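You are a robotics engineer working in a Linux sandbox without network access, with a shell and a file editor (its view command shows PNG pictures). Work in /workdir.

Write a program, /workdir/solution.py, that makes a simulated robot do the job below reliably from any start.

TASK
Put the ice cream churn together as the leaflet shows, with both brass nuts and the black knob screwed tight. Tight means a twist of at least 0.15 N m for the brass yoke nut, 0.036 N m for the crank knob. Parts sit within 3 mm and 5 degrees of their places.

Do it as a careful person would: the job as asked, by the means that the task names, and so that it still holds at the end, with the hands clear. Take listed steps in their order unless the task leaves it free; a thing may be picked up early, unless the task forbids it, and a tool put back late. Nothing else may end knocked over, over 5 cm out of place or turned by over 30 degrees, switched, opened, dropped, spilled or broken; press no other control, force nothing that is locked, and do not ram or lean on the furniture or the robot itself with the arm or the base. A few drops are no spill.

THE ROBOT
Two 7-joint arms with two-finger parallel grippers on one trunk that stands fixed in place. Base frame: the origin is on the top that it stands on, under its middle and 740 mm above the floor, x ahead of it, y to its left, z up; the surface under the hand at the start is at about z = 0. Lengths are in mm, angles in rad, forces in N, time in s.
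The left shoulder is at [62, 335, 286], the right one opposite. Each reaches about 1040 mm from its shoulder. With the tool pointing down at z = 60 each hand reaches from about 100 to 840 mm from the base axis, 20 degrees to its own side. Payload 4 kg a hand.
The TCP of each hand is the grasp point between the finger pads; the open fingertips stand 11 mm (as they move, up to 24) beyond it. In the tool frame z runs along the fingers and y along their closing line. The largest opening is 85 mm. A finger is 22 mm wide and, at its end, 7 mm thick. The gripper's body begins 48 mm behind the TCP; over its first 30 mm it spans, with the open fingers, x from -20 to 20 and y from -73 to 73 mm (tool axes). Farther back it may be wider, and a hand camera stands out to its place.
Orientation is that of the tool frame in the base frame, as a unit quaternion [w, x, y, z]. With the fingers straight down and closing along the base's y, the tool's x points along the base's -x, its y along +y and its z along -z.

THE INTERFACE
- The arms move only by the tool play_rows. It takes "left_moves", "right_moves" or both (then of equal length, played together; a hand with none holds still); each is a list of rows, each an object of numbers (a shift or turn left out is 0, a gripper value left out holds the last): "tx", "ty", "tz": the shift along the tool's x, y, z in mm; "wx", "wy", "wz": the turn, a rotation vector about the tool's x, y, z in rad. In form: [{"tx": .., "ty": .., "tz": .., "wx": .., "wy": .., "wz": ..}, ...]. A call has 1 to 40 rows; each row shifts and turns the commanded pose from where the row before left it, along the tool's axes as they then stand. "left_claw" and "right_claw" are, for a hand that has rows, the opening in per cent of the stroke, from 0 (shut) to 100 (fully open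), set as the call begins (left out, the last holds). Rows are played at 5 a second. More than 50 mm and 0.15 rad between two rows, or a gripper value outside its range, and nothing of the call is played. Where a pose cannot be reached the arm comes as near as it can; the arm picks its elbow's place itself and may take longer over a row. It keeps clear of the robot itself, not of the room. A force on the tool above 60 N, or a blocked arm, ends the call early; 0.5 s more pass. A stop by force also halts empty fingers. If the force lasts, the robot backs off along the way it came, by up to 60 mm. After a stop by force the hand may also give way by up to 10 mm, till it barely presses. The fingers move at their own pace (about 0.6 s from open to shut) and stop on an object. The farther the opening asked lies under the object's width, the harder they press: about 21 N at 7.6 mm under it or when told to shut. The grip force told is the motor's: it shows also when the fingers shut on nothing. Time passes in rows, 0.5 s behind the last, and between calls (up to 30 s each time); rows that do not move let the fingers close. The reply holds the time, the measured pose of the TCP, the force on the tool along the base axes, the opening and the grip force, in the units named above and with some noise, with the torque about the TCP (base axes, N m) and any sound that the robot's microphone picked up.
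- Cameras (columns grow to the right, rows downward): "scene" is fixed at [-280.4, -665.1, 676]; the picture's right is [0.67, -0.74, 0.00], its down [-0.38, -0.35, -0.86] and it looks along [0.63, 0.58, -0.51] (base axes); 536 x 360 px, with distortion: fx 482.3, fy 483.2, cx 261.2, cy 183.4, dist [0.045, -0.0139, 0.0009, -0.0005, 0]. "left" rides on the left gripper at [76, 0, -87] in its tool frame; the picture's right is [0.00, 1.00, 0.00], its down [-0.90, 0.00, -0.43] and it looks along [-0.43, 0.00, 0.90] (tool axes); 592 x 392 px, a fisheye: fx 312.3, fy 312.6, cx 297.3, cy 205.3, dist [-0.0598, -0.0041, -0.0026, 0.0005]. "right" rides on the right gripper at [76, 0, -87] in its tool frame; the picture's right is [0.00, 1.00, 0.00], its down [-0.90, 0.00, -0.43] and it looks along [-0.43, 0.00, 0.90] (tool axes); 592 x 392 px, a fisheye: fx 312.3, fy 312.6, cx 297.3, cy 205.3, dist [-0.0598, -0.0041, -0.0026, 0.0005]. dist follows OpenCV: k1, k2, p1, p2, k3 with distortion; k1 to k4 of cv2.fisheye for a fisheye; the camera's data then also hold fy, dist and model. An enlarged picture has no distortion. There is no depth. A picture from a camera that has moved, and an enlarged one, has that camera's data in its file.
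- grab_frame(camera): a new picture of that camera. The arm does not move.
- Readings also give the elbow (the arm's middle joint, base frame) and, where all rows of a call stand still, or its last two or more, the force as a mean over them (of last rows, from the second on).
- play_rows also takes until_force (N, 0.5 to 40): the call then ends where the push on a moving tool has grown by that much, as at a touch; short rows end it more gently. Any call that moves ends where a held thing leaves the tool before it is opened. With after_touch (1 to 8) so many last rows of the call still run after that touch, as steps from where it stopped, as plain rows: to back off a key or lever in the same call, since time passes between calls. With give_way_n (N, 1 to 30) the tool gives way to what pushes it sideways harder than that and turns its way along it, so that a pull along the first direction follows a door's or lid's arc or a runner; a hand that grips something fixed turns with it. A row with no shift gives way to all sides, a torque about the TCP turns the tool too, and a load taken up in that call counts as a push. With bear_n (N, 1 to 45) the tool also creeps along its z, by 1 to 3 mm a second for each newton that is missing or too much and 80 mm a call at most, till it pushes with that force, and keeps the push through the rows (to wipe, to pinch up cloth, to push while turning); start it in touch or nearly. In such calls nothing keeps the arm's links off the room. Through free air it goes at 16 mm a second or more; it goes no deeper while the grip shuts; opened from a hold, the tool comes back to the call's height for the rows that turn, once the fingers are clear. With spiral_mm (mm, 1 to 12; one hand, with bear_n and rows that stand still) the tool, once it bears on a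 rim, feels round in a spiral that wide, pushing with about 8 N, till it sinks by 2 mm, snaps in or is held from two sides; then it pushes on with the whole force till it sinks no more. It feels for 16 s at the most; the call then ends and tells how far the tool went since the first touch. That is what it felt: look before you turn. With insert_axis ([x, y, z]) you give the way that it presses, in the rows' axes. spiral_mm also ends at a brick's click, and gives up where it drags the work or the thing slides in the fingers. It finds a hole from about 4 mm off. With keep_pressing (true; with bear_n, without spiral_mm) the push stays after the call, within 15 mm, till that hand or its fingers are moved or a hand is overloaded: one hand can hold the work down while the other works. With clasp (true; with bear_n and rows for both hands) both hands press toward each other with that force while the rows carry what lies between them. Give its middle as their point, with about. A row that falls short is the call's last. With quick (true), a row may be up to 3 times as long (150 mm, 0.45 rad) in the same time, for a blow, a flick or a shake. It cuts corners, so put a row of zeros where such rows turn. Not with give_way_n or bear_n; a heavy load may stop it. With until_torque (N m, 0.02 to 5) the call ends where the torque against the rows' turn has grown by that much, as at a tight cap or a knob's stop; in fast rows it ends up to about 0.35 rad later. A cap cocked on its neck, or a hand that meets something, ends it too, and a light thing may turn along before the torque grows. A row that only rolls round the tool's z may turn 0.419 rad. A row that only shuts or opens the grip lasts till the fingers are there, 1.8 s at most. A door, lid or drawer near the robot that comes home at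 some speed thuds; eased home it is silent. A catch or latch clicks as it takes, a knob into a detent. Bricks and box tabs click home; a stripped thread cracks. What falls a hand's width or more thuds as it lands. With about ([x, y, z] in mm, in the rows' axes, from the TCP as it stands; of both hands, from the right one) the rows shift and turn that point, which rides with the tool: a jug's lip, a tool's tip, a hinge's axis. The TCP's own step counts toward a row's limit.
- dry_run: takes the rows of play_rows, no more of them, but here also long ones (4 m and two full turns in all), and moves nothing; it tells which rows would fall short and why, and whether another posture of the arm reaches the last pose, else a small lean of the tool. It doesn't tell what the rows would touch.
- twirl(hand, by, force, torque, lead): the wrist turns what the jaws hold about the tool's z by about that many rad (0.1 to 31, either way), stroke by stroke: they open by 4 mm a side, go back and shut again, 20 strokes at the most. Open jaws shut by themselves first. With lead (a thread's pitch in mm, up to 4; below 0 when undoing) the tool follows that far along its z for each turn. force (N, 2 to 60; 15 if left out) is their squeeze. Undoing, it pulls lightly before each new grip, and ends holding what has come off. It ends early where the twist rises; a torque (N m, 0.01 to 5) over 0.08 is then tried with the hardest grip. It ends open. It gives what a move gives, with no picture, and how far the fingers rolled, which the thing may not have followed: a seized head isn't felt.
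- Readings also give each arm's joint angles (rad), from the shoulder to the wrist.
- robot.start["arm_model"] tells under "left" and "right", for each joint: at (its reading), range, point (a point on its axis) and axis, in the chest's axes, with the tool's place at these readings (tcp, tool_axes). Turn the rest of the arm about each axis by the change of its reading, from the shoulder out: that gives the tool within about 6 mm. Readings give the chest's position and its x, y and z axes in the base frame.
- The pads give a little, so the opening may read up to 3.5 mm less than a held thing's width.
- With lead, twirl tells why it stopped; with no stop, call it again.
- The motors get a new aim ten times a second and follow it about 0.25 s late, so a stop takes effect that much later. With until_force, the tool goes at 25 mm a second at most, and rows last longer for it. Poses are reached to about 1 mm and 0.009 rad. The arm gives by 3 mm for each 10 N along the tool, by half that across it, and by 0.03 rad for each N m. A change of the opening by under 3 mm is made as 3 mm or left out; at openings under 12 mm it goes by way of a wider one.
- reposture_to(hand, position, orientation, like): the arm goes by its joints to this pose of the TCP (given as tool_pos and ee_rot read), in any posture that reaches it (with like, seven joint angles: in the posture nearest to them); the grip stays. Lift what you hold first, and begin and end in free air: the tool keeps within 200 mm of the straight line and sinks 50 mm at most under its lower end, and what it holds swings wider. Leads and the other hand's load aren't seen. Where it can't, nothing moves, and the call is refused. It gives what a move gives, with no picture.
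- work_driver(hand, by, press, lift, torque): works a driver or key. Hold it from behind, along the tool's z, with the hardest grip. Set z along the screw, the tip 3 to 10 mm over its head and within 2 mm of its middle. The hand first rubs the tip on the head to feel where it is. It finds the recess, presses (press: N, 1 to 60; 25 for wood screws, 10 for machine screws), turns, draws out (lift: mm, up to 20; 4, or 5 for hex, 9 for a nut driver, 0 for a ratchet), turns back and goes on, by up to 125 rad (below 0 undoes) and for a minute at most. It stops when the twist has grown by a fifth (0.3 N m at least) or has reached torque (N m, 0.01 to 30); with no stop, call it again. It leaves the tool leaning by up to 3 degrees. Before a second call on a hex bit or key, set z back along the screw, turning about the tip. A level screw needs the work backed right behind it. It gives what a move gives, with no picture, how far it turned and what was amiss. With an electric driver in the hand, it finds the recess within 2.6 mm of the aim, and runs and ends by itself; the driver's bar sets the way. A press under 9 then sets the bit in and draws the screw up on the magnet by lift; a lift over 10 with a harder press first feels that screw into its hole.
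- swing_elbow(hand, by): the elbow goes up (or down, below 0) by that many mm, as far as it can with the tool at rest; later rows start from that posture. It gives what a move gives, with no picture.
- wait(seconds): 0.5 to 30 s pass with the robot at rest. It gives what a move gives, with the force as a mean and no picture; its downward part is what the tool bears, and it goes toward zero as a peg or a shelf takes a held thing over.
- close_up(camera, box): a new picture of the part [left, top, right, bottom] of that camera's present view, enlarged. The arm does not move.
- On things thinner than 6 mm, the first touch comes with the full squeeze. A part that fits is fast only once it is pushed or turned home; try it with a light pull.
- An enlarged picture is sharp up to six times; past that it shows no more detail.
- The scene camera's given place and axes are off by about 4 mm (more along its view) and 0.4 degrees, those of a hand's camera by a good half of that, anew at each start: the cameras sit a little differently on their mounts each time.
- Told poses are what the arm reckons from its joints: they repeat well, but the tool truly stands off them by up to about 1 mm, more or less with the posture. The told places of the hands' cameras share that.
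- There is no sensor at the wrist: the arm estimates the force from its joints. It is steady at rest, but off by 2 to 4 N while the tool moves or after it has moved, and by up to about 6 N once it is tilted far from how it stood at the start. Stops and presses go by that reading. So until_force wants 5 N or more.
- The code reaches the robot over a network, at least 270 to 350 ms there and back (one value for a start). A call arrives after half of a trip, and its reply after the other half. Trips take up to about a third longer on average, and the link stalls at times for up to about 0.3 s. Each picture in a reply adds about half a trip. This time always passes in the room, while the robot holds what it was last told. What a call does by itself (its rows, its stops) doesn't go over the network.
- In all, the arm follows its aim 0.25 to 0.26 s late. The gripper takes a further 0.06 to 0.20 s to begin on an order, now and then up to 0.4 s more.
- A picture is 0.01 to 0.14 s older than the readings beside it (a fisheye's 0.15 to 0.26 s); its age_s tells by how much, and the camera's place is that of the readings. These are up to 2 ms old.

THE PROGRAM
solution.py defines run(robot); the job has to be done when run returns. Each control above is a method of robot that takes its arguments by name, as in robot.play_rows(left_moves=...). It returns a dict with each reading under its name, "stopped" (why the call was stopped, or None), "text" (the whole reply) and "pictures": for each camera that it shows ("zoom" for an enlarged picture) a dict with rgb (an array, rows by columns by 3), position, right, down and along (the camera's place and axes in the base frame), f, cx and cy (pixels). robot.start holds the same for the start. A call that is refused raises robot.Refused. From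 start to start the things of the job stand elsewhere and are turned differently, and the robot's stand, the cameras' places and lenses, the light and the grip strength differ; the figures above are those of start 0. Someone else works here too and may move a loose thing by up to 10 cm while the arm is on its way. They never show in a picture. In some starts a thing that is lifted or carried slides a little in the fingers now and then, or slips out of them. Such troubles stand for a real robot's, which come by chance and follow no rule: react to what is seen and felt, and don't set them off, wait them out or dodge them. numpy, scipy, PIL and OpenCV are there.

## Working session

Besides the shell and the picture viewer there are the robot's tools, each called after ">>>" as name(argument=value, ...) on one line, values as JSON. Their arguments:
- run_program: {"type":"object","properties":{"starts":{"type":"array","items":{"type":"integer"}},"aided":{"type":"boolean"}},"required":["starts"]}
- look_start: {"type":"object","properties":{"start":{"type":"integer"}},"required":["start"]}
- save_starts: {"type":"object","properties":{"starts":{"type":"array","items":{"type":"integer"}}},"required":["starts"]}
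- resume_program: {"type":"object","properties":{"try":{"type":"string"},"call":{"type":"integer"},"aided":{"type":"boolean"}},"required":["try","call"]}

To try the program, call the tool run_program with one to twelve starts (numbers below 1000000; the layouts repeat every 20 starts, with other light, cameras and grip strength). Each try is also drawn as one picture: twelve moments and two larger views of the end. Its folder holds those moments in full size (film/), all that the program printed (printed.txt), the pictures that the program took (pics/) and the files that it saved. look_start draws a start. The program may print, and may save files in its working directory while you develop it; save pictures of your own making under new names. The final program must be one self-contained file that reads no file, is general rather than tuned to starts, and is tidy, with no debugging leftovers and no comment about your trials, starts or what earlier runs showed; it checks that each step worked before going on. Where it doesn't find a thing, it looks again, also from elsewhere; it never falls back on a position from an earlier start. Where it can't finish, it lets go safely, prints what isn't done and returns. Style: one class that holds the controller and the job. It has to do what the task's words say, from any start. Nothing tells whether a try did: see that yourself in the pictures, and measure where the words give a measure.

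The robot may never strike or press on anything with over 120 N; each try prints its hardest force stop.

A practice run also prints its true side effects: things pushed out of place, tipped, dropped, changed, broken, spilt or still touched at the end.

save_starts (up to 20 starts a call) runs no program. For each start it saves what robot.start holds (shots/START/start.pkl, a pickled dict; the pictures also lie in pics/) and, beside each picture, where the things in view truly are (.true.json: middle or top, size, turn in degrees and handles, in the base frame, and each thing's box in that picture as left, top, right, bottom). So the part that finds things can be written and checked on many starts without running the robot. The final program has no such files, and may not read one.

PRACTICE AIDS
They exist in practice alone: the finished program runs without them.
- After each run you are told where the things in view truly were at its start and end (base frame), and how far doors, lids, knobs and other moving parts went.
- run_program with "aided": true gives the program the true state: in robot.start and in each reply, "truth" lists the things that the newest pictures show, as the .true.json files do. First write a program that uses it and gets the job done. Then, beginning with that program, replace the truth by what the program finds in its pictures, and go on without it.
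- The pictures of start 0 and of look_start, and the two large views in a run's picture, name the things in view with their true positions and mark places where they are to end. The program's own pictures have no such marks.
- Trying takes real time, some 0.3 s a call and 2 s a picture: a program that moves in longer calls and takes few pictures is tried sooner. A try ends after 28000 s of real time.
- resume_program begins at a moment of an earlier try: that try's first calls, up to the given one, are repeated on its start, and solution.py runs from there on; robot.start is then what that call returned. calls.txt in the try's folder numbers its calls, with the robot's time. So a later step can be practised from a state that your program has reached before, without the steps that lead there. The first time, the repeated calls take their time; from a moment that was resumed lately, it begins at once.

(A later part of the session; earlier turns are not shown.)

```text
truly, at the start (base frame, mm): ice cream pail middle [322.0, 132.0, 72.0], turned 12.0 degrees; cream can middle [536.0, 450.0, 29.0], turned 96.0 degrees; ice cream dasher middle [396.0, 314.0, 92.0], turned -124.0 degrees; can cover middle [250.0, 402.0, 21.0], turned -130.0 degrees; churn yoke middle [345.0, -176.0, 27.0], turned 2.0 degrees; ice cream crank middle [402.0, -15.0, 30.0], turned 9.0 degrees; brass yoke nut middle [268.0, 256.0, 18.0], turned -139.0 degrees; brass yoke nut middle [291.0, -47.0, 18.0], turned -111.0 degrees; crank knob middle [280.0, -108.0, 24.0], turned -88.0 degrees; right churn board middle [341.0, -116.0, 5.0], turned -88.0 degrees; churn leaflet middle [599.0, 134.0, 133.0], turned -89.0 degrees; left churn board middle [355.0, 345.0, 5.0], turned -90.0 degrees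; small yellow t-shirt middle [483.0, 580.0, 38.0], its own corners (two of the hem, then the upper outer ends) [[483.0, 568.0, 27.0], [497.0, 586.0, 5.0], [424.0, 602.0, 5.0], [565.0, 620.0, 7.0]], the middle of its top edge [490.0, 641.0, 5.0], 18% lying open; ironing basket middle [480.0, 587.0, 23.0], turned 0.0 degrees
truly, at the end (base frame, mm): ice cream pail middle [322.0, 132.0, 72.0], turned 12.0 degrees; cream can middle [536.0, 450.0, 29.0], turned 96.0 degrees; ice cream dasher middle [396.0, 314.0, 92.0], turned -124.0 degrees; can cover middle [250.0, 402.0, 21.0], turned -130.0 degrees; churn yoke middle [345.0, -176.0, 27.0], turned 2.0 degrees; ice cream crank middle [402.0, -15.0, 30.0], turned 9.0 degrees; brass yoke nut middle [268.0, 256.0, 18.0], turned -139.0 degrees; brass yoke nut middle [291.0, -47.0, 18.0], turned -111.0 degrees; crank knob middle [280.0, -108.0, 24.0], turned -88.0 degrees; small yellow t-shirt middle [483.0, 580.0, 38.0], its own corners (two of the hem, then the upper outer ends) [[483.0, 568.0, 27.0], [497.0, 586.0, 5.0], [424.0, 602.0, 5.0], [565.0, 620.0, 7.0]], the middle of its top edge [490.0, 641.0, 5.0], 18% lying open; ironing basket middle [480.0, 587.0, 23.0], turned 0.0 degrees; left churn board middle [355.0, 345.0, 5.0], turned -90.0 degrees
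left 6.6 [301. 560. 380.] [ 0.6  0.1  1.5  1.6 -0.1  1.5  0.4] branch 0 swivel -15 err 0.16
right 13.9 [ 441. -280.  345.] [ 0.6 -0.   0.4  1.8  0.   1.1 -0.2] branch 0 swivel 0 err 0.41
right 19.0 [ 240. -201.  345.] [ 0.8 -0.4 -0.1  2.   0.2  1.3 -0.9] branch 2 swivel 0 err 0.11
right 23.9 [260.  -0. 346.] [ 0.9  0.1 -0.3  1.6  0.3  1.3 -1.3] branch 0 swivel 0 err 0.34
right 28.6 [439. -60. 345.] [ 0.6  0.2 -0.2  1.5  0.2  1.2 -0.8] branch 0 swivel 0 err 0.17
right 36.3 [322. 131. 271.] [ 1.4  0.6  0.7  1.2 -0.4  1.4 -2. ] branch 0 swivel -30 err 0.08
right 40.0 [322. 131. 270.] [ 0.9  0.6 -0.2  1.2  0.1  1.4 -1.2] branch 0 swivel 15 err 0.21
right 44.4 [322. 131. 270.] [ 0.6  0.8 -1.1  1.2  0.7  1.5  0.4] branch 0 swivel 45 err 0.03
right 48.9 [321. 131. 270.] [ 0.5  1.  -1.5  1.2  1.   1.7  2.2] branch 0 swivel 60 err 0.15
right 58.8 [ 301. -541.  383.] [-2.   0.3 -1.6  1.6  0.3  1.6 -0.1] branch 0 swivel 15 err 0.14
left 62.8 [440. 400. 345.] [ 0.9 -0.   1.1  1.8 -0.   1.1  0.2] branch 0 swivel -15 err 0.50
left 68.0 [261. 480. 345.] [ 0.6 -0.6  0.8  2.   0.4  1.4  0.1] branch 2 swivel 45 err 0.11
left 73.9 [260. 201. 345.] [ 0.5 -0.3 -0.2  2.   0.1  1.3 -0.7] branch 2 swivel 0 err 0.25
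left 79.2 [439. 160. 346.] [ 0.5  0.1 -0.   1.7  0.1  1.2 -0.5] branch 0 swivel 0 err 0.05
left 88.0 [321. 132. 270.] [ 1.5  0.1  1.   1.9 -0.1  1.2 -2.2] branch 0 swivel -15 err 0.21
left 92.0 [322. 132. 270.] [ 0.8  0.1  0.1  1.9 -0.   1.2 -0.9] branch 0 swivel 0 err 0.12
left 96.3 [321. 132. 270.] [-0.2  0.2 -1.   1.9  0.2  1.2  0.6] branch 0 swivel 15 err 0.23
left 100.5 [322. 132. 270.] [-0.4  0.6 -1.6  1.9  0.6  1.4  1.8] branch 0 swivel 45 err 0.07
left 109.1 [301. 560. 381.] [-1.9  0.2 -1.4  1.6  0.2  1.5 -0. ] branch 0 swivel 15 err 0.09
73.22693991661072

start 6: the program ran to its end; ended at 108 s after 78 calls; force stops 0; side effects: none; picture: runs/023_start6/film.png
truly, at the start (base frame, mm): ice cream pail middle [353.0, 65.0, 72.0], turned -177.0 degrees; cream can middle [546.0, 335.0, 28.0], turned -80.0 degrees; ice cream dasher middle [379.0, 373.0, 92.0], turned 33.0 degrees; can cover middle [261.0, 236.0, 21.0], turned -100.0 degrees; churn yoke middle [430.0, -248.0, 23.0], turned -24.0 degrees; ice cream crank middle [391.0, -136.0, 30.0], turned 0.0 degrees; brass yoke nut middle [337.0, 276.0, 18.0], turned 129.0 degrees; brass yoke nut middle [281.0, -153.0, 18.0], turned 168.0 degrees; crank knob middle [362.0, -21.0, 15.0], turned -165.0 degrees; left churn board middle [355.0, 295.0, 5.0], turned -90.0 degrees; right churn board middle [352.0, -166.0, 5.0], turned -90.0 degrees; churn leaflet middle [615.0, 60.0, 133.0], turned -90.0 degrees; small yellow t-shirt middle [483.0, 529.0, 38.0], its own corners (two of the hem, then the upper outer ends) [[483.0, 518.0, 27.0], [497.0, 536.0, 5.0], [424.0, 552.0, 5.0], [565.0, 570.0, 7.0]], the middle of its top edge [490.0, 591.0, 5.0], 18% lying open; ironing basket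 middle [480.0, 537.0, 23.0], turned 0.0 degrees
truly, at the end (base frame, mm): ice cream pail middle [353.0, 65.0, 72.0], turned -177.0 degrees; cream can middle [546.0, 335.0, 28.0], turned -80.0 degrees; ice cream dasher middle [379.0, 373.0, 92.0], turned 33.0 degrees; can cover middle [261.0, 236.0, 21.0], turned -100.0 degrees; churn yoke middle [430.0, -248.0, 23.0], turned -24.0 degrees; ice cream crank middle [391.0, -136.0, 30.0], turned 0.0 degrees; brass yoke nut middle [337.0, 276.0, 18.0], turned 129.0 degrees; brass yoke nut middle [281.0, -153.0, 18.0], turned 168.0 degrees; crank knob middle [362.0, -21.0, 15.0], turned -165.0 degrees; small yellow t-shirt middle [483.0, 529.0, 38.0], its own corners (two of the hem, then the upper outer ends) [[483.0, 518.0, 27.0], [497.0, 536.0, 5.0], [424.0, 552.0, 5.0], [565.0, 570.0, 7.0]], the middle of its top edge [490.0, 591.0, 5.0], 18% lying open; ironing basket middle [480.0, 537.0, 23.0], turned 0.0 degrees
left 6.6 [300. 561. 380.] [ 0.6  0.1  1.5  1.6 -0.1  1.5  0.4] branch 0 swivel -15 err 0.14
right 13.9 [ 440. -280.  345.] [ 0.4 -0.   0.2  1.8  0.   1.1 -0.2] branch 0 swivel 0 err 0.23
right 18.8 [ 240. -201.  346.] [ 0.6 -0.4 -0.2  2.   0.1  1.3 -0.8] branch 2 swivel -15 err 0.21
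right 23.4 [259.  -0. 346.] [ 0.7  0.1 -0.6  1.6  0.3  1.3 -1.3] branch 0 swivel 0 err 0.56
right 28.6 [440. -60. 345.] [ 0.4  0.3 -0.4  1.5  0.3  1.3 -0.9] branch 0 swivel 15 err 0.35
right 36.5 [353.  64. 271.] [ 1.3  0.5  0.6  1.4 -0.3  1.3 -1.9] branch 0 swivel -15 err 0.11
right 39.9 [353.  64. 271.] [ 0.7  0.5 -0.3  1.4  0.2  1.3 -1.2] branch 0 swivel 15 err 0.16
right 44.2 [353.  64. 271.] [ 0.3  0.8 -1.3  1.3  0.8  1.5  0.3] branch 0 swivel 45 err 0.11
right 49.0 [353.  64. 270.] [ 0.3  1.1 -1.7  1.3  1.1  1.8  2.1] branch 0 swivel 60 err 0.27
right 59.6 [ 300. -542.  381.] [-2.   0.2 -1.5  1.6  0.2  1.6 -0.1] branch 0 swivel 15 err 0.14
left 63.5 [440. 401. 345.] [ 0.9 -0.   1.1  1.8 -0.   1.1  0.2] branch 0 swivel -15 err 0.50
left 67.9 [260. 480. 345.] [ 0.6 -0.6  0.7  2.   0.4  1.4  0.1] branch 2 swivel 45 err 0.09
left 73.0 [260. 200. 345.] [ 0.5 -0.3 -0.2  2.   0.1  1.3 -0.7] branch 2 swivel -15 err 0.28
left 78.2 [440. 160. 346.] [ 0.4  0.1 -0.1  1.7  0.1  1.2 -0.6] branch 0 swivel 0 err 0.06
left 87.1 [353.  64. 270.] [ 1.5  0.4  1.1  1.7 -0.3  1.3 -1.9] branch 0 swivel -30 err 0.12
left 90.6 [354.  65. 271.] [ 0.9  0.2  0.2  1.7 -0.   1.2 -1.1] branch 0 swivel 0 err 0.18
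left 94.9 [354.  65. 271.] [-0.1  0.6 -1.3  1.7  0.6  1.3  0.2] branch 0 swivel 30 err 0.13
left 99.3 [354.  65. 271.] [-0.1  1.  -1.8  1.7  1.   1.7  1.9] branch 0 swivel 60 err 0.21
left 108.3 [300. 561. 380.] [-1.9  0.3 -1.5  1.6  0.3  1.6 -0.1] branch 0 swivel 15 err 0.13
72.73766422271729

start 7: the program ran to its end; ended at 110 s after 78 calls; force stops 0; side effects: none; picture: runs/023_start7/film.png
truly, at the start (base frame, mm): ice cream pail middle [366.0, 52.0, 72.0], turned -178.0 degrees; cream can middle [409.0, 375.0, 63.0], turned -153.0 degrees; ice cream dasher middle [380.0, 252.0, 92.0], turned 144.0 degrees; can cover middle [232.0, 357.0, 17.0], turned -23.0 degrees; churn yoke middle [401.0, -272.0, 23.0], turned 160.0 degrees; ice cream crank middle [464.0, -150.0, 30.0], turned 168.0 degrees; brass yoke nut middle [268.0, 236.0, 18.0], turned 159.0 degrees; brass yoke nut middle [376.0, -182.0, 18.0], turned -131.0 degrees; crank knob middle [313.0, -91.0, 24.0], turned -7.0 degrees; right churn board middle [355.0, -175.0, 5.0], turned -90.0 degrees; left churn board middle [357.0, 299.0, 5.0], turned -96.0 degrees; churn leaflet middle [615.0, 60.0, 133.0], turned -90.0 degrees; small yellow t-shirt middle [483.0, 529.0, 38.0], its own corners (two of the hem, then the upper outer ends) [[483.0, 518.0, 27.0], [497.0, 536.0, 5.0], [424.0, 552.0, 5.0], [565.0, 570.0, 7.0]], the middle of its top edge [490.0, 591.0, 5.0], 18% lying open
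truly, at the end (base frame, mm): ice cream pail middle [366.0, 52.0, 72.0], turned -178.0 degrees; cream can middle [409.0, 375.0, 63.0], turned -153.0 degrees; ice cream dasher middle [380.0, 252.0, 92.0], turned 144.0 degrees; can cover middle [232.0, 357.0, 17.0], turned -23.0 degrees; churn yoke middle [401.0, -272.0, 23.0], turned 160.0 degrees; ice cream crank middle [464.0, -150.0, 30.0], turned 168.0 degrees; brass yoke nut middle [268.0, 236.0, 18.0], turned 159.0 degrees; brass yoke nut middle [376.0, -182.0, 18.0], turned -131.0 degrees; crank knob middle [313.0, -91.0, 24.0], turned -7.0 degrees; small yellow t-shirt middle [483.0, 529.0, 38.0], its own corners (two of the hem, then the upper outer ends) [[483.0, 518.0, 27.0], [497.0, 536.0, 5.0], [424.0, 552.0, 5.0], [565.0, 570.0, 7.0]], the middle of its top edge [490.0, 591.0, 5.0], 18% lying open; ironing basket middle [480.0, 537.0, 23.0], turned 0.0 degrees
left 6.7 [300. 560. 378.] [ 0.6  0.1  1.5  1.6 -0.1  1.5  0.4] branch 0 swivel -15 err 0.14
right 14.0 [ 440. -280.  345.] [-0.2  0.  -0.4  1.8  0.   1.1 -0.2] branch 0 swivel 0 err 0.37
right 18.8 [ 240. -200.  345.] [-0.1 -0.5 -0.5  2.  -0.1  1.3 -0.4] branch 2 swivel -30 err 0.07
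right 23.7 [260.  -1. 346.] [-0.9 -0.4 -1.6  1.6 -0.2  1.3 -0.7] branch 2 swivel -30 err 0.09
right 28.3 [440. -60. 345.] [-1.6 -0.5 -1.9  1.5 -0.4  1.3 -0.2] branch 2 swivel -30 err 0.09
right 36.4 [366.  52. 270.] [-1.6 -0.9 -1.6  1.4 -0.9  1.7 -2.1] branch 2 swivel -30 err 0.67
right 40.1 [366.  51. 270.] [-1.8 -0.6 -2.3  1.4 -0.4  1.4 -1.2] branch 2 swivel -30 err 0.08
right 44.6 [366.  52. 271.] [-2.1 -0.5 -2.8  1.4 -0.2  1.3  0.6] branch 2 swivel -15 err 0.16
right 49.1 [366.  51. 270.] [-2.3 -0.5 -3.1  1.4 -0.   1.3  2.2] branch 2 swivel -15 err 0.43
right 57.6 [ 300. -541.  381.] [-2.6 -0.2 -1.6  1.6 -0.2  1.6  0.5] branch 2 swivel -15 err 0.15
left 61.8 [440. 399. 344.] [ 0.9 -0.   1.1  1.8 -0.   1.1  0.2] branch 0 swivel -15 err 0.52
left 66.3 [260. 480. 343.] [ 0.6 -0.6  0.7  2.   0.4  1.3  0.1] branch 2 swivel 45 err 0.08
left 72.2 [261. 200. 344.] [ 0.5 -0.3 -0.2  2.   0.1  1.3 -0.7] branch 2 swivel 0 err 0.27
left 77.6 [440. 160. 345.] [ 0.4  0.1 -0.1  1.7  0.1  1.2 -0.6] branch 0 swivel 0 err 0.06
left 85.8 [367.  52. 270.] [ 1.5  0.4  1.1  1.7 -0.4  1.3 -1.9] branch 0 swivel -30 err 0.06
left 90.2 [366.  52. 270.] [ 0.9  0.3  0.2  1.6 -0.1  1.2 -1.2] branch 0 swivel 0 err 0.18
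left 94.4 [366.  52. 270.] [-0.1  0.6 -1.3  1.6  0.6  1.4  0.2] branch 0 swivel 45 err 0.08
left 99.1 [366.  52. 270.] [-0.   1.  -1.8  1.6  1.   1.8  2. ] branch 0 swivel 60 err 0.24
left 109.9 [300. 559. 380.] [-1.9  0.3 -1.5  1.6  0.3  1.6 -0.1] branch 0 swivel 15 err 0.12
67.11854672431946

start 11: the program ran to its end; ended at 113 s after 78 calls; force stops 0; side effects: none; picture: runs/023_start11/film.png
truly, at the start (base frame, mm): ice cream pail middle [330.0, 49.0, 72.0], turned -178.0 degrees; cream can middle [537.0, 354.0, 28.0], turned -82.0 degrees; ice cream dasher middle [458.0, 230.0, 92.0], turned 62.0 degrees; can cover middle [265.0, 243.0, 21.0], turned -171.0 degrees; churn yoke middle [426.0, -237.0, 23.0], turned -19.0 degrees; ice cream crank middle [473.0, -117.0, 29.0], turned -52.0 degrees; brass yoke nut middle [345.0, 258.0, 18.0], turned 39.0 degrees; brass yoke nut middle [281.0, -210.0, 18.0], turned -145.0 degrees; crank knob middle [262.0, -150.0, 24.0], turned 114.0 degrees; right churn board middle [355.0, -175.0, 5.0], turned -90.0 degrees; churn leaflet middle [616.0, 81.0, 133.0], turned -90.0 degrees; left churn board middle [355.0, 295.0, 5.0], turned -90.0 degrees; small yellow t-shirt middle [483.0, 529.0, 38.0], its own corners (two of the hem, then the upper outer ends) [[483.0, 518.0, 27.0], [497.0, 536.0, 5.0], [424.0, 552.0, 5.0], [565.0, 570.0, 7.0]], the middle of its top edge [490.0, 591.0, 5.0], 18% lying open
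truly, at the end (base frame, mm): ice cream pail middle [330.0, 49.0, 72.0], turned -178.0 degrees; cream can middle [537.0, 354.0, 28.0], turned -82.0 degrees; ice cream dasher middle [458.0, 230.0, 92.0], turned 62.0 degrees; can cover middle [265.0, 243.0, 21.0], turned -171.0 degrees; churn yoke middle [426.0, -237.0, 23.0], turned -19.0 degrees; ice cream crank middle [473.0, -117.0, 29.0], turned -52.0 degrees; brass yoke nut middle [345.0, 258.0, 18.0], turned 39.0 degrees; brass yoke nut middle [281.0, -210.0, 18.0], turned -145.0 degrees; crank knob middle [262.0, -150.0, 24.0], turned 114.0 degrees; small yellow t-shirt middle [483.0, 529.0, 38.0], its own corners (two of the hem, then the upper outer ends) [[483.0, 518.0, 27.0], [497.0, 536.0, 5.0], [424.0, 552.0, 5.0], [565.0, 570.0, 7.0]], the middle of its top edge [490.0, 591.0, 5.0], 18% lying open; ironing basket middle [480.0, 537.0, 23.0], turned 0.0 degrees
left 6.6 [300. 560. 381.] [-1.5  0.1 -0.8  1.6  0.1  1.5  0.2] branch 0 swivel 15 err 0.64
right 14.0 [ 440. -281.  344.] [ 0.   0.  -0.1  1.8  0.   1.1 -0.2] branch 2 swivel 0 err 0.14
right 19.7 [ 241. -200.  345.] [ 0.1 -0.4 -0.4  2.  -0.   1.3 -0.5] branch 2 swivel -30 err 0.20
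right 25.3 [260.  -1. 345.] [ 0.4  0.2 -1.   1.6  0.4  1.4 -1.4] branch 0 swivel 15 err 0.15
right 30.8 [439. -60. 345.] [ 0.1  0.3 -0.9  1.5  0.5  1.3 -1. ] branch 0 swivel 15 err 0.14
right 38.8 [330.  48. 270.] [ 0.9  0.4 -0.1  1.5  0.   1.3 -2. ] branch 0 swivel 0 err 0.09
right 43.1 [329.  49. 270.] [ 0.4  0.6 -1.   1.4  0.5  1.4 -1.2] branch 0 swivel 30 err 0.08
right 47.9 [329.  49. 270.] [ 0.2  0.9 -1.6  1.4  0.9  1.6  0.5] branch 0 swivel 60 err 0.07
right 52.5 [330.  49. 270.] [ 0.3  1.1 -1.9  1.4  1.2  1.9  2.2] branch 0 swivel 60 err 0.39
right 63.2 [ 300. -541.  381.] [-2.   0.3 -1.6  1.6  0.3  1.6 -0.1] branch 0 swivel 15 err 0.15
left 66.9 [441. 399. 346.] [-1.2  0.1 -1.   1.7  0.   1.1  0.2] branch 0 swivel 15 err 0.62
left 71.6 [261. 479. 346.] [-1.4 -0.3 -0.3  2.  -0.3  1.3  1.1] branch 2 swivel -15 err 0.13
left 77.0 [260. 200. 345.] [-1.3 -0.9 -0.6  2.  -0.7  1.8  0.7] branch 2 swivel -30 err 1.14
left 81.7 [440. 160. 345.] [-1.8 -0.9 -1.   1.6 -1.   1.7  0.6] branch 2 swivel -30 err 0.64
left 90.8 [330.  49. 270.] [-1.6 -1.2 -1.   1.7 -1.1  2.1 -2.1] branch 2 swivel -30 err 0.94
left 94.4 [331.  49. 270.] [-1.5 -0.5 -1.8  1.7 -0.5  1.4 -1.4] branch 2 swivel -30 err 0.15
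left 99.2 [331.  49. 270.] [-1.8 -0.3 -2.4  1.7 -0.2  1.2  0.5] branch 2 swivel -15 err 0.06
left 103.7 [330.  48. 270.] [-2.1 -0.3 -2.7  1.7 -0.1  1.2  2.2] branch 2 swivel -15 err 0.35
left 112.3 [301. 560. 382.] [-2.8 -0.2 -1.8  1.5 -0.2  1.6  0.5] branch 2 swivel -15 err 0.12
74.1908187866211

start 12: the program ran to its end; ended at 116 s after 79 calls; force stops 0; side effects: none; picture: runs/023_start12/film.png
truly, at the start (base frame, mm): ice cream pail middle [193.0, 87.0, 72.0], turned -9.0 degrees; cream can middle [324.0, 314.0, 63.0], turned -136.0 degrees; ice cream dasher middle [358.0, 103.0, 19.0], turned 0.0 degrees; can cover middle [219.0, 346.0, 21.0], turned -87.0 degrees; churn yoke middle [260.0, -255.0, 27.0], turned -2.0 degrees; ice cream crank middle [348.0, -163.0, 30.0], turned 150.0 degrees; brass yoke nut middle [201.0, 254.0, 18.0], turned -177.0 degrees; brass yoke nut middle [205.0, -95.0, 18.0], turned 167.0 degrees; crank knob middle [232.0, -195.0, 24.0], turned -48.0 degrees; churn leaflet middle [515.0, 60.0, 133.0], turned -90.0 degrees; right churn board middle [261.0, -195.0, 5.0], turned -92.0 degrees; left churn board middle [266.0, 303.0, 5.0], turned -87.0 degrees; small yellow t-shirt middle [383.0, 530.0, 38.0], its own corners (two of the hem, then the upper outer ends) [[383.0, 518.0, 27.0], [397.0, 536.0, 5.0], [324.0, 552.0, 5.0], [465.0, 570.0, 7.0]], the middle of its top edge [390.0, 591.0, 5.0], 18% lying open; ironing basket middle [380.0, 537.0, 23.0], turned 0.0 degrees
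truly, at the end (base frame, mm): ice cream pail middle [193.0, 87.0, 72.0], turned -9.0 degrees; cream can middle [324.0, 314.0, 63.0], turned -136.0 degrees; ice cream dasher middle [358.0, 103.0, 19.0], turned 0.0 degrees; can cover middle [219.0, 346.0, 21.0], turned -87.0 degrees; churn yoke middle [260.0, -255.0, 27.0], turned -2.0 degrees; ice cream crank middle [348.0, -163.0, 30.0], turned 150.0 degrees; brass yoke nut middle [201.0, 254.0, 18.0], turned -177.0 degrees; brass yoke nut middle [205.0, -95.0, 18.0], turned 167.0 degrees; crank knob middle [232.0, -195.0, 24.0], turned -48.0 degrees; small yellow t-shirt middle [383.0, 530.0, 38.0], its own corners (two of the hem, then the upper outer ends) [[383.0, 518.0, 27.0], [397.0, 536.0, 5.0], [324.0, 552.0, 5.0], [465.0, 570.0, 7.0]], the middle of its top edge [390.0, 591.0, 5.0], 18% lying open; ironing basket middle [380.0, 537.0, 23.0], turned 0.0 degrees
left 6.7 [300. 560. 379.] [-0.5  0.   0.3  1.6 -0.   1.5  0.3] branch 0 swivel 0 err 0.32
right 14.2 [ 440. -280.  346.] [-0.   0.  -0.2  1.8  0.   1.1 -0.2] branch 2 swivel 0 err 0.19
right 19.3 [ 240. -201.  346.] [ 0.1 -0.4 -0.4  2.  -0.1  1.3 -0.5] branch 2 swivel -30 err 0.14
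right 24.7 [260.  -1. 346.] [ 0.3  0.2 -1.1  1.6  0.5  1.4 -1.5] branch 0 swivel 15 err 0.06
right 29.6 [440. -60. 346.] [ 0.   0.4 -1.   1.5  0.5  1.3 -1.1] branch 0 swivel 30 err 0.21
right 38.8 [194.  86. 271.] [ 0.9  0.4 -0.5  1.6  0.2  1.3 -2.1] branch 0 swivel 15 err 0.13
right 43.4 [193.  87. 271.] [ 0.5  0.8 -1.5  1.5  0.8  1.5 -1.3] branch 0 swivel 60 err 0.09
right 48.2 [193.  87. 270.] [ 0.6  1.1 -1.9  1.5  1.1  1.9  0.5] branch 0 swivel 60 err 0.35
right 53.0 [193.  87. 271.] [ 0.6  1.2 -2.1  1.5  1.2  2.1  2.3] branch 0 swivel 60 err 0.50
right 65.4 [ 298. -541.  380.] [-1.9  0.4 -1.7  1.6  0.4  1.6 -0.3] branch 0 swivel 30 err 0.13
left 70.0 [440. 401. 345.] [-0.2  0.   0.   1.8 -0.1  1.1  0.3] branch 0 swivel 0 err 0.05
left 75.5 [261. 480. 345.] [-0.3 -0.3  0.4  2.  -0.1  1.2  0.7] branch 2 swivel 15 err 0.10
left 80.8 [260. 200. 345.] [-0.4 -0.5 -0.6  2.  -0.2  1.3 -0.2] branch 2 swivel -30 err 0.21
left 85.9 [441. 160. 345.] [-0.4  0.2 -1.1  1.6  0.4  1.2 -0.8] branch 0 swivel 15 err 0.05
left 94.1 [194.  86. 270.] [-0.9 -0.7 -1.1  2.  -0.7  1.5 -1.6] branch 2 swivel -30 err 0.51
left 97.4 [194.  86. 270.] [-0.7 -0.3 -1.4  2.  -0.4  1.2 -1.3] branch 2 swivel -30 err 0.07
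left 102.0 [194.  86. 270.] [-0.8 -0.  -1.8  2.  -0.   1.2  0.3] branch 0 swivel 15 err 0.33
left 106.8 [194.  87. 270.] [-0.8 -0.  -1.8  2.  -0.   1.2  2.4] branch 0 swivel 15 err 0.35
left 115.7 [300. 560. 380.] [-1.9  0.3 -1.4  1.5  0.3  1.6 -0.1] branch 0 swivel 15 err 0.12
75.52031970024109

start 13: the program ran to its end; ended at 113 s after 78 calls; force stops 0; side effects: none; picture: runs/023_start13/film.png
truly, at the start (base frame, mm): ice cream pail middle [273.0, 49.0, 72.0], turned 9.0 degrees; cream can middle [308.0, 294.0, 63.0], turned 36.0 degrees; ice cream dasher middle [376.0, 96.0, 25.0], turned -176.0 degrees; can cover middle [192.0, 362.0, 21.0], turned -169.0 degrees; churn yoke middle [315.0, -262.0, 23.0], turned -80.0 degrees; ice cream crank middle [340.0, -75.0, 30.0], turned -2.0 degrees; brass yoke nut middle [205.0, 288.0, 18.0], turned 86.0 degrees; brass yoke nut middle [244.0, -94.0, 18.0], turned 116.0 degrees; crank knob middle [188.0, -161.0, 24.0], turned 39.0 degrees; churn leaflet middle [522.0, 59.0, 133.0], turned -90.0 degrees; left churn board middle [262.0, 299.0, 5.0], turned -87.0 degrees; small yellow t-shirt middle [383.0, 529.0, 38.0], its own corners (two of the hem, then the upper outer ends) [[383.0, 518.0, 27.0], [397.0, 536.0, 5.0], [324.0, 552.0, 5.0], [465.0, 570.0, 7.0]], the middle of its top edge [390.0, 591.0, 5.0], 18% lying open; right churn board middle [262.0, -167.0, 5.0], turned -84.0 degrees; ironing basket middle [380.0, 537.0, 23.0], turned 0.0 degrees
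truly, at the end (base frame, mm): ice cream pail middle [273.0, 49.0, 72.0], turned 9.0 degrees; cream can middle [308.0, 294.0, 63.0], turned 36.0 degrees; ice cream dasher middle [376.0, 96.0, 25.0], turned -176.0 degrees; can cover middle [192.0, 362.0, 21.0], turned -169.0 degrees; churn yoke middle [315.0, -262.0, 23.0], turned -80.0 degrees; ice cream crank middle [340.0, -75.0, 30.0], turned -2.0 degrees; brass yoke nut middle [205.0, 288.0, 18.0], turned 86.0 degrees; brass yoke nut middle [244.0, -94.0, 18.0], turned 116.0 degrees; crank knob middle [188.0, -161.0, 24.0], turned 39.0 degrees; small yellow t-shirt middle [383.0, 529.0, 38.0], its own corners (two of the hem, then the upper outer ends) [[383.0, 518.0, 27.0], [397.0, 536.0, 5.0], [324.0, 552.0, 5.0], [465.0, 570.0, 7.0]], the middle of its top edge [390.0, 591.0, 5.0], 18% lying open; ironing basket middle [380.0, 537.0, 23.0], turned 0.0 degrees
left 6.7 [300. 560. 380.] [ 1.  -0.2  1.6  1.6  0.2  1.5  0.1] branch 2 swivel 15 err 0.17
right 14.2 [ 440. -280.  346.] [ 0.   0.  -0.2  1.8  0.   1.1 -0.2] branch 0 swivel 0 err 0.16
right 19.2 [ 240. -200.  345.] [ 0.1 -0.4 -0.4  2.  -0.   1.3 -0.5] branch 2 swivel -30 err 0.18
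right 24.9 [261.  -1. 346.] [ 0.4  0.2 -1.   1.6  0.4  1.4 -1.5] branch 0 swivel 15 err 0.09
right 30.4 [439. -60. 346.] [ 0.1  0.4 -0.9  1.5  0.5  1.3 -1.1] branch 0 swivel 15 err 0.20
right 38.6 [273.  48. 271.] [ 0.9  0.3 -0.2  1.6  0.1  1.2 -2. ] branch 0 swivel 0 err 0.21
right 43.3 [272.  48. 270.] [ 0.4  0.5 -1.   1.6  0.5  1.3 -1.2] branch 0 swivel 30 err 0.03
right 47.9 [273.  49. 270.] [ 0.3  0.9 -1.6  1.5  0.9  1.6  0.4] branch 0 swivel 60 err 0.09
right 52.6 [272.  49. 271.] [ 0.4  1.2 -2.   1.6  1.2  2.   2.1] branch 0 swivel 60 err 0.42
right 62.7 [ 299. -540.  382.] [-2.   0.3 -1.6  1.6  0.3  1.6 -0.2] branch 0 swivel 30 err 0.10
left 66.5 [440. 400. 345.] [ 1.  -0.   1.3  1.8 -0.   1.1  0.2] branch 0 swivel -15 err 0.35
left 71.3 [260. 480. 345.] [ 0.6 -0.6  0.7  2.   0.4  1.4  0. ] branch 2 swivel 60 err 0.10
left 76.9 [260. 200. 345.] [ 0.6 -0.3 -0.1  2.   0.1  1.3 -0.7] branch 2 swivel 0 err 0.24
left 81.8 [440. 160. 344.] [ 0.5  0.1 -0.   1.7  0.1  1.2 -0.5] branch 0 swivel 0 err 0.03
left 90.0 [273.  49. 269.] [ 1.5  0.2  0.7  1.8 -0.1  1.2 -2.2] branch 0 swivel -15 err 0.27
left 94.1 [273.  49. 270.] [ 0.8  0.2 -0.2  1.8  0.   1.2 -1. ] branch 0 swivel 0 err 0.16
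left 98.4 [273.  49. 270.] [-0.   0.4 -1.3  1.8  0.4  1.3  0.4] branch 0 swivel 30 err 0.07
left 102.7 [273.  49. 270.] [ 0.   0.9 -1.8  1.8  0.8  1.6  1.8] branch 0 swivel 60 err 0.13
left 112.8 [300. 560. 382.] [-1.9  0.4 -1.6  1.5  0.4  1.6 -0.3] branch 0 swivel 30 err 0.10
72.85860681533813

start 16: the program ran to its end; ended at 112 s after 78 calls; force stops 0; side effects: none; picture: runs/023_start16/film.png
truly, at the start (base frame, mm): ice cream pail middle [273.0, 63.0, 72.0], turned -95.0 degrees; cream can middle [407.0, 340.0, 63.0], turned -79.0 degrees; ice cream dasher middle [398.0, 244.0, 92.0], turned -64.0 degrees; can cover middle [265.0, 326.0, 21.0], turned -126.0 degrees; churn yoke middle [388.0, -275.0, 23.0], turned 102.0 degrees; ice cream crank middle [415.0, -33.0, 12.0], turned 170.0 degrees; brass yoke nut middle [250.0, 222.0, 18.0], turned 23.0 degrees; brass yoke nut middle [223.0, -90.0, 18.0], turned -50.0 degrees; crank knob middle [226.0, -190.0, 24.0], turned -137.0 degrees; right churn board middle [305.0, -175.0, 5.0], turned -90.0 degrees; left churn board middle [315.0, 303.0, 5.0], turned -82.0 degrees; churn leaflet middle [569.0, 45.0, 133.0], turned -91.0 degrees; small yellow t-shirt middle [433.0, 530.0, 38.0], its own corners (two of the hem, then the upper outer ends) [[433.0, 518.0, 27.0], [447.0, 536.0, 5.0], [374.0, 552.0, 5.0], [515.0, 570.0, 7.0]], the middle of its top edge [440.0, 591.0, 5.0], 18% lying open
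truly, at the end (base frame, mm): ice cream pail middle [273.0, 63.0, 72.0], turned -95.0 degrees; cream can middle [407.0, 340.0, 63.0], turned -79.0 degrees; ice cream dasher middle [398.0, 244.0, 92.0], turned -64.0 degrees; can cover middle [265.0, 326.0, 21.0], turned -126.0 degrees; churn yoke middle [388.0, -275.0, 23.0], turned 102.0 degrees; ice cream crank middle [415.0, -33.0, 12.0], turned 170.0 degrees; brass yoke nut middle [250.0, 222.0, 18.0], turned 23.0 degrees; brass yoke nut middle [223.0, -90.0, 18.0], turned -50.0 degrees; crank knob middle [226.0, -190.0, 24.0], turned -137.0 degrees; small yellow t-shirt middle [433.0, 530.0, 38.0], its own corners (two of the hem, then the upper outer ends) [[433.0, 518.0, 27.0], [447.0, 536.0, 5.0], [374.0, 552.0, 5.0], [515.0, 570.0, 7.0]], the middle of its top edge [440.0, 591.0, 5.0], 18% lying open; ironing basket middle [430.0, 537.0, 23.0], turned 0.0 degrees
left 6.6 [300. 560. 379.] [-0.9  0.  -0.2  1.6  0.   1.5  0.2] branch 0 swivel 0 err 0.17
right 14.0 [ 440. -280.  344.] [ 0.   0.  -0.1  1.8  0.   1.1 -0.2] branch 0 swivel 0 err 0.14
right 19.1 [ 240. -201.  345.] [ 0.1 -0.4 -0.4  2.  -0.   1.3 -0.5] branch 2 swivel -30 err 0.20
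right 24.2 [259.   0. 345.] [ 0.4  0.2 -1.   1.6  0.4  1.4 -1.4] branch 0 swivel 15 err 0.13
right 29.5 [439. -59. 346.] [ 0.1  0.4 -0.9  1.5  0.5  1.3 -1. ] branch 0 swivel 15 err 0.16
right 38.0 [273.  63. 270.] [ 1.   0.4 -0.2  1.5  0.1  1.2 -2. ] branch 0 swivel 0 err 0.17
right 41.8 [273.  63. 270.] [ 0.4  0.6 -1.1  1.5  0.5  1.4 -1.2] branch 0 swivel 30 err 0.10
right 46.3 [273.  63. 270.] [ 0.3  0.9 -1.6  1.5  0.9  1.6  0.5] branch 0 swivel 60 err 0.10
right 50.8 [272.  62. 270.] [ 0.4  1.2 -2.   1.5  1.2  2.   2.1] branch 0 swivel 60 err 0.42
right 60.9 [ 299. -541.  382.] [-2.   0.3 -1.6  1.6  0.3  1.6 -0.2] branch 0 swivel 30 err 0.10
left 64.8 [440. 400. 344.] [-0.6  0.  -0.4  1.7 -0.   1.1  0.2] branch 0 swivel 0 err 0.41
left 69.5 [260. 480. 344.] [-0.9 -0.3 -0.   2.  -0.2  1.3  0.9] branch 2 swivel 0 err 0.06
left 75.4 [260. 200. 345.] [-0.9 -0.7 -0.7  2.  -0.5  1.5  0.3] branch 2 swivel -30 err 0.76
left 80.8 [440. 160. 345.] [-1.6 -0.6 -1.4  1.6 -0.6  1.4  0.2] branch 2 swivel -30 err 0.32
left 90.5 [273.  63. 270.] [-1.5 -1.2 -0.9  1.8 -1.   2.1 -1.9] branch 2 swivel -30 err 0.87
left 94.1 [274.  63. 270.] [-1.2 -0.5 -1.5  1.8 -0.6  1.4 -1.5] branch 2 swivel -30 err 0.22
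left 98.8 [274.  63. 269.] [-1.6 -0.2 -2.3  1.8 -0.2  1.2  0.3] branch 2 swivel -15 err 0.23
left 103.5 [274.  63. 270.] [-1.8 -0.2 -2.6  1.8 -0.1  1.2  2.3] branch 2 swivel -15 err 0.51
left 112.3 [301. 560. 380.] [-2.8 -0.2 -1.8  1.6 -0.2  1.5  0.5] branch 2 swivel -15 err 0.12
75.11369156837463

start 17: the program ran to its end; ended at 109 s after 78 calls; force stops 0; side effects: none; picture: runs/023_start17/film.png
truly, at the start (base frame, mm): ice cream pail middle [305.0, 135.0, 72.0], turned 173.0 degrees; cream can middle [453.0, 415.0, 63.0], turned -55.0 degrees; ice cream dasher middle [412.0, 312.0, 92.0], turned 84.0 degrees; can cover middle [335.0, 415.0, 21.0], turned -179.0 degrees; churn yoke middle [444.0, -208.0, 23.0], turned -34.0 degrees; ice cream crank middle [470.0, -81.0, 30.0], turned -13.0 degrees; brass yoke nut middle [292.0, 352.0, 18.0], turned 85.0 degrees; brass yoke nut middle [277.0, -100.0, 18.0], turned -45.0 degrees; crank knob middle [383.0, 48.0, 13.0], turned 48.0 degrees; left churn board middle [355.0, 345.0, 5.0], turned -90.0 degrees; small yellow t-shirt middle [483.0, 580.0, 38.0], its own corners (two of the hem, then the upper outer ends) [[483.0, 568.0, 27.0], [497.0, 586.0, 5.0], [424.0, 602.0, 5.0], [565.0, 620.0, 7.0]], the middle of its top edge [490.0, 641.0, 5.0], 18% lying open; right churn board middle [355.0, -125.0, 5.0], turned -90.0 degrees; ironing basket middle [480.0, 587.0, 23.0], turned 0.0 degrees; churn leaflet middle [620.0, 106.0, 133.0], turned -91.0 degrees
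truly, at the end (base frame, mm): ice cream pail middle [305.0, 135.0, 72.0], turned 173.0 degrees; cream can middle [453.0, 415.0, 63.0], turned -55.0 degrees; ice cream dasher middle [412.0, 312.0, 92.0], turned 84.0 degrees; can cover middle [335.0, 415.0, 21.0], turned -179.0 degrees; churn yoke middle [444.0, -208.0, 23.0], turned -34.0 degrees; ice cream crank middle [470.0, -81.0, 30.0], turned -13.0 degrees; brass yoke nut middle [292.0, 352.0, 18.0], turned 85.0 degrees; brass yoke nut middle [277.0, -100.0, 18.0], turned -45.0 degrees; crank knob middle [383.0, 48.0, 13.0], turned 48.0 degrees; small yellow t-shirt middle [483.0, 580.0, 38.0], its own corners (two of the hem, then the upper outer ends) [[483.0, 568.0, 27.0], [497.0, 586.0, 5.0], [424.0, 602.0, 5.0], [565.0, 620.0, 7.0]], the middle of its top edge [490.0, 641.0, 5.0], 18% lying open; ironing basket middle [480.0, 587.0, 23.0], turned 0.0 degrees; left churn board middle [355.0, 345.0, 5.0], turned -90.0 degrees
left 5.2 [299. 560. 380.] [ 0.2  0.   1.1  1.6 -0.   1.5  0.3] branch 0 swivel -15 err 0.36
right 12.4 [ 439. -280.  346.] [ 0.6 -0.   0.4  1.8  0.   1.1 -0.2] branch 2 swivel 0 err 0.40
right 17.2 [ 240. -200.  346.] [ 0.8 -0.4 -0.1  2.   0.2  1.3 -0.9] branch 2 swivel 0 err 0.12
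right 22.6 [260.  -2. 346.] [ 0.9  0.1 -0.4  1.6  0.3  1.3 -1.3] branch 0 swivel 0 err 0.38
right 27.7 [439. -61. 346.] [ 0.6  0.2 -0.2  1.5  0.2  1.2 -0.8] branch 0 swivel 0 err 0.15
right 36.6 [305. 135. 270.] [ 1.5  0.6  0.7  1.3 -0.4  1.4 -2. ] branch 0 swivel -30 err 0.11
right 40.1 [305. 135. 270.] [ 0.9  0.6 -0.2  1.2  0.1  1.4 -1.2] branch 0 swivel 15 err 0.19
right 44.4 [305. 135. 270.] [ 0.6  0.8 -1.2  1.2  0.7  1.6  0.4] branch 0 swivel 45 err 0.06
right 48.9 [305. 135. 270.] [ 0.5  1.  -1.6  1.2  1.1  1.8  2.2] branch 0 swivel 60 err 0.19
right 58.7 [ 298. -540.  383.] [-2.   0.3 -1.6  1.6  0.3  1.6 -0.2] branch 0 swivel 30 err 0.12
left 63.0 [440. 401. 345.] [ 0.5 -0.   0.7  1.8 -0.1  1.1  0.3] branch 0 swivel 0 err 0.73
left 68.3 [261. 479. 345.] [ 0.4 -0.5  0.7  2.   0.3  1.3  0.2] branch 2 swivel 45 err 0.11
left 74.1 [261. 201. 344.] [ 0.3 -0.3 -0.3  2.   0.1  1.3 -0.6] branch 2 swivel -15 err 0.11
left 79.2 [440. 160. 345.] [ 0.3  0.1 -0.2  1.7  0.2  1.2 -0.6] branch 0 swivel 0 err 0.24
left 87.8 [306. 135. 270.] [ 0.8  0.1  0.1  1.9 -0.   1.2 -2.3] branch 0 swivel 0 err 0.14
left 91.9 [306. 135. 270.] [-0.1  0.1 -0.8  1.9  0.1  1.2 -0.9] branch 0 swivel 15 err 0.57
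left 95.9 [306. 135. 270.] [-0.5  0.5 -1.6  1.9  0.5  1.3  0.3] branch 0 swivel 45 err 0.13
left 100.0 [307. 135. 270.] [-0.2  1.  -2.1  1.9  0.9  1.8  1.8] branch 0 swivel 60 err 0.31
left 109.3 [301. 560. 380.] [-1.9  0.3 -1.5  1.6  0.3  1.6 -0.1] branch 0 swivel 30 err 0.12
70.09633350372314

start 18: the program ran to its end; ended at 109 s after 78 calls; force stops 0; side effects: none; picture: runs/023_start18/film.png
truly, at the start (base frame, mm): ice cream pail middle [270.0, 62.0, 72.0], turned 76.0 degrees; cream can middle [457.0, 360.0, 63.0], turned -89.0 degrees; ice cream dasher middle [140.0, 261.0, 25.0], turned 90.0 degrees; can cover middle [359.0, 380.0, 21.0], turned -50.0 degrees; churn yoke middle [357.0, -235.0, 27.0], turned 0.0 degrees; ice cream crank middle [394.0, -145.0, 30.0], turned 0.0 degrees; brass yoke nut middle [345.0, 266.0, 18.0], turned 5.0 degrees; brass yoke nut middle [382.0, -101.0, 18.0], turned -97.0 degrees; crank knob middle [272.0, -154.0, 24.0], turned 11.0 degrees; left churn board middle [355.0, 295.0, 5.0], turned -90.0 degrees; right churn board middle [355.0, -175.0, 5.0], turned -90.0 degrees; small yellow t-shirt middle [483.0, 529.0, 38.0], its own corners (two of the hem, then the upper outer ends) [[483.0, 518.0, 27.0], [497.0, 536.0, 5.0], [424.0, 552.0, 5.0], [565.0, 570.0, 7.0]], the middle of its top edge [490.0, 591.0, 5.0], 18% lying open; churn leaflet middle [593.0, 91.0, 133.0], turned -90.0 degrees; ironing basket middle [480.0, 537.0, 23.0], turned 0.0 degrees
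truly, at the end (base frame, mm): ice cream pail middle [270.0, 62.0, 72.0], turned 76.0 degrees; cream can middle [457.0, 360.0, 63.0], turned -89.0 degrees; ice cream dasher middle [140.0, 261.0, 25.0], turned 90.0 degrees; can cover middle [359.0, 380.0, 21.0], turned -50.0 degrees; churn yoke middle [357.0, -235.0, 27.0], turned 0.0 degrees; ice cream crank middle [394.0, -145.0, 30.0], turned 0.0 degrees; brass yoke nut middle [345.0, 266.0, 18.0], turned 5.0 degrees; brass yoke nut middle [382.0, -101.0, 18.0], turned -97.0 degrees; crank knob middle [272.0, -154.0, 24.0], turned 11.0 degrees; small yellow t-shirt middle [483.0, 529.0, 38.0], its own corners (two of the hem, then the upper outer ends) [[483.0, 518.0, 27.0], [497.0, 536.0, 5.0], [424.0, 552.0, 5.0], [565.0, 570.0, 7.0]], the middle of its top edge [490.0, 591.0, 5.0], 18% lying open; ironing basket middle [480.0, 537.0, 23.0], turned 0.0 degrees
left 6.6 [300. 560. 380.] [-1.6  0.1 -1.   1.6  0.1  1.5  0.1] branch 0 swivel 15 err 0.45
right 13.9 [ 440. -280.  345.] [-0.1  0.  -0.2  1.8  0.   1.1 -0.2] branch 0 swivel 0 err 0.22
right 18.5 [ 240. -201.  345.] [ 0.1 -0.4 -0.4  2.  -0.1  1.3 -0.5] branch 2 swivel -30 err 0.12
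right 23.3 [261.  -0. 345.] [ 0.3  0.2 -1.1  1.6  0.5  1.4 -1.5] branch 0 swivel 15 err 0.05
right 27.9 [440. -61. 345.] [-0.   0.4 -1.1  1.5  0.6  1.4 -1.1] branch 0 swivel 30 err 0.11
right 35.2 [270.  62. 271.] [ 0.8  0.4 -0.4  1.5  0.2  1.3 -2.1] branch 0 swivel 15 err 0.17
right 38.9 [270.  61. 270.] [ 0.3  0.8 -1.4  1.5  0.7  1.5 -1.3] branch 0 swivel 45 err 0.11
right 43.5 [270.  61. 271.] [ 0.4  1.1 -1.9  1.5  1.1  1.9  0.5] branch 0 swivel 60 err 0.31
right 48.0 [270.  62. 271.] [ 0.5  1.2 -2.1  1.5  1.2  2.   2.2] branch 0 swivel 60 err 0.50
right 58.9 [ 300. -541.  383.] [-1.9  0.3 -1.6  1.6  0.3  1.6 -0.2] branch 0 swivel 30 err 0.11
left 63.3 [440. 401. 346.] [-1.4  0.1 -1.2  1.7  0.   1.1  0.2] branch 0 swivel 15 err 0.42
left 67.9 [260. 481. 345.] [-1.5 -0.3 -0.4  2.  -0.3  1.3  1.2] branch 2 swivel -15 err 0.01
left 73.7 [260. 201. 346.] [-1.4 -1.  -0.6  2.  -0.7  1.8  0.8] branch 2 swivel -30 err 1.16
left 78.1 [440. 161. 345.] [-1.8 -0.9 -1.   1.6 -1.   1.8  0.6] branch 2 swivel -30 err 0.65
left 86.9 [270.  63. 271.] [-1.5 -1.2 -0.9  1.8 -1.   2.  -2. ] branch 2 swivel -30 err 0.88
left 90.3 [269.  62. 270.] [-1.2 -0.5 -1.5  1.8 -0.5  1.4 -1.5] branch 2 swivel -30 err 0.21
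left 95.6 [269.  62. 270.] [-1.6 -0.2 -2.3  1.8 -0.1  1.2  0.3] branch 2 swivel -15 err 0.27
left 100.3 [269.  62. 270.] [-1.8 -0.1 -2.6  1.8 -0.1  1.2  2.3] branch 2 swivel 0 err 0.53
left 108.8 [300. 560. 381.] [-2.8 -0.2 -1.8  1.6 -0.2  1.6  0.5] branch 2 swivel -15 err 0.12
68.1877052783966
```

```bash
cd /workdir; ls -d runs/023*; cat runs/023_start3/printed.txt | cut -c1-200; grep -c . runs/023*/printed.txt | head -0; grep -h "DRY\|FLY" runs/023*/printed.txt | cut -c1-200 | head; tail -qn1 runs/023*/printed.txt
```

```text
runs/023_start0
runs/023_start1
runs/023_start11
runs/023_start12
runs/023_start13
runs/023_start16
runs/023_start17
runs/023_start18
runs/023_start2
runs/023_start3
runs/023_start6
runs/023_start7
left 6.6 [301. 560. 380.] [ 0.6  0.1  1.5  1.6 -0.1  1.5  0.4] branch 0 swivel -15 err 0.16
right 13.9 [ 441. -280.  345.] [ 0.6 -0.   0.4  1.8  0.   1.1 -0.2] branch 0 swivel 0 err 0.41
right 19.0 [ 240. -201.  345.] [ 0.8 -0.4 -0.1  2.   0.2  1.3 -0.9] branch 2 swivel 0 err 0.11
right 23.9 [260.  -0. 346.] [ 0.9  0.1 -0.3  1.6  0.3  1.3 -1.3] branch 0 swivel 0 err 0.34
right 28.6 [439. -60. 345.] [ 0.6  0.2 -0.2  1.5  0.2  1.2 -0.8] branch 0 swivel 0 err 0.17
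right 36.3 [322. 131. 271.] [ 1.4  0.6  0.7  1.2 -0.4  1.4 -2. ] branch 0 swivel -30 err 0.08
right 40.0 [322. 131. 270.] [ 0.9  0.6 -0.2  1.2  0.1  1.4 -1.2] branch 0 swivel 15 err 0.21
right 44.4 [322. 131. 270.] [ 0.6  0.8 -1.1  1.2  0.7  1.5  0.4] branch 0 swivel 45 err 0.03
right 48.9 [321. 131. 270.] [ 0.5  1.  -1.5  1.2  1.   1.7  2.2] branch 0 swivel 60 err 0.15
right 58.8 [ 301. -541.  383.] [-2.   0.3 -1.6  1.6  0.3  1.6 -0.1] branch 0 swivel 15 err 0.14
left 62.8 [440. 400. 345.] [ 0.9 -0.   1.1  1.8 -0.   1.1  0.2] branch 0 swivel -15 err 0.50
left 68.0 [261. 480. 345.] [ 0.6 -0.6  0.8  2.   0.4  1.4  0.1] branch 2 swivel 45 err 0.11
left 73.9 [260. 201. 345.] [ 0.5 -0.3 -0.2  2.   0.1  1.3 -0.7] branch 2 swivel 0 err 0.25
left 79.2 [439. 160. 346.] [ 0.5  0.1 -0.   1.7  0.1  1.2 -0.5] branch 0 swivel 0 err 0.05
left 88.0 [321. 132. 270.] [ 1.5  0.1  1.   1.9 -0.1  1.2 -2.2] branch 0 swivel -15 err 0.21
left 92.0 [322. 132. 270.] [ 0.8  0.1  0.1  1.9 -0.   1.2 -0.9] branch 0 swivel 0 err 0.12
left 96.3 [321. 132. 270.] [-0.2  0.2 -1.   1.9  0.2  1.2  0.6] branch 0 swivel 15 err 0.23
left 100.5 [322. 132. 270.] [-0.4  0.6 -1.6  1.9  0.6  1.4  1.8] branch 0 swivel 45 err 0.07
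left 109.1 [301. 560. 381.] [-1.9  0.2 -1.4  1.6  0.2  1.5 -0. ] branch 0 swivel 15 err 0.09
73.22693991661072
71.2572832107544
72.02164459228516
74.1908187866211
75.52031970024109
72.85860681533813
75.11369156837463
70.09633350372314
68.1877052783966
74.51859188079834
73.22693991661072
72.73766422271729
67.11854672431946
```

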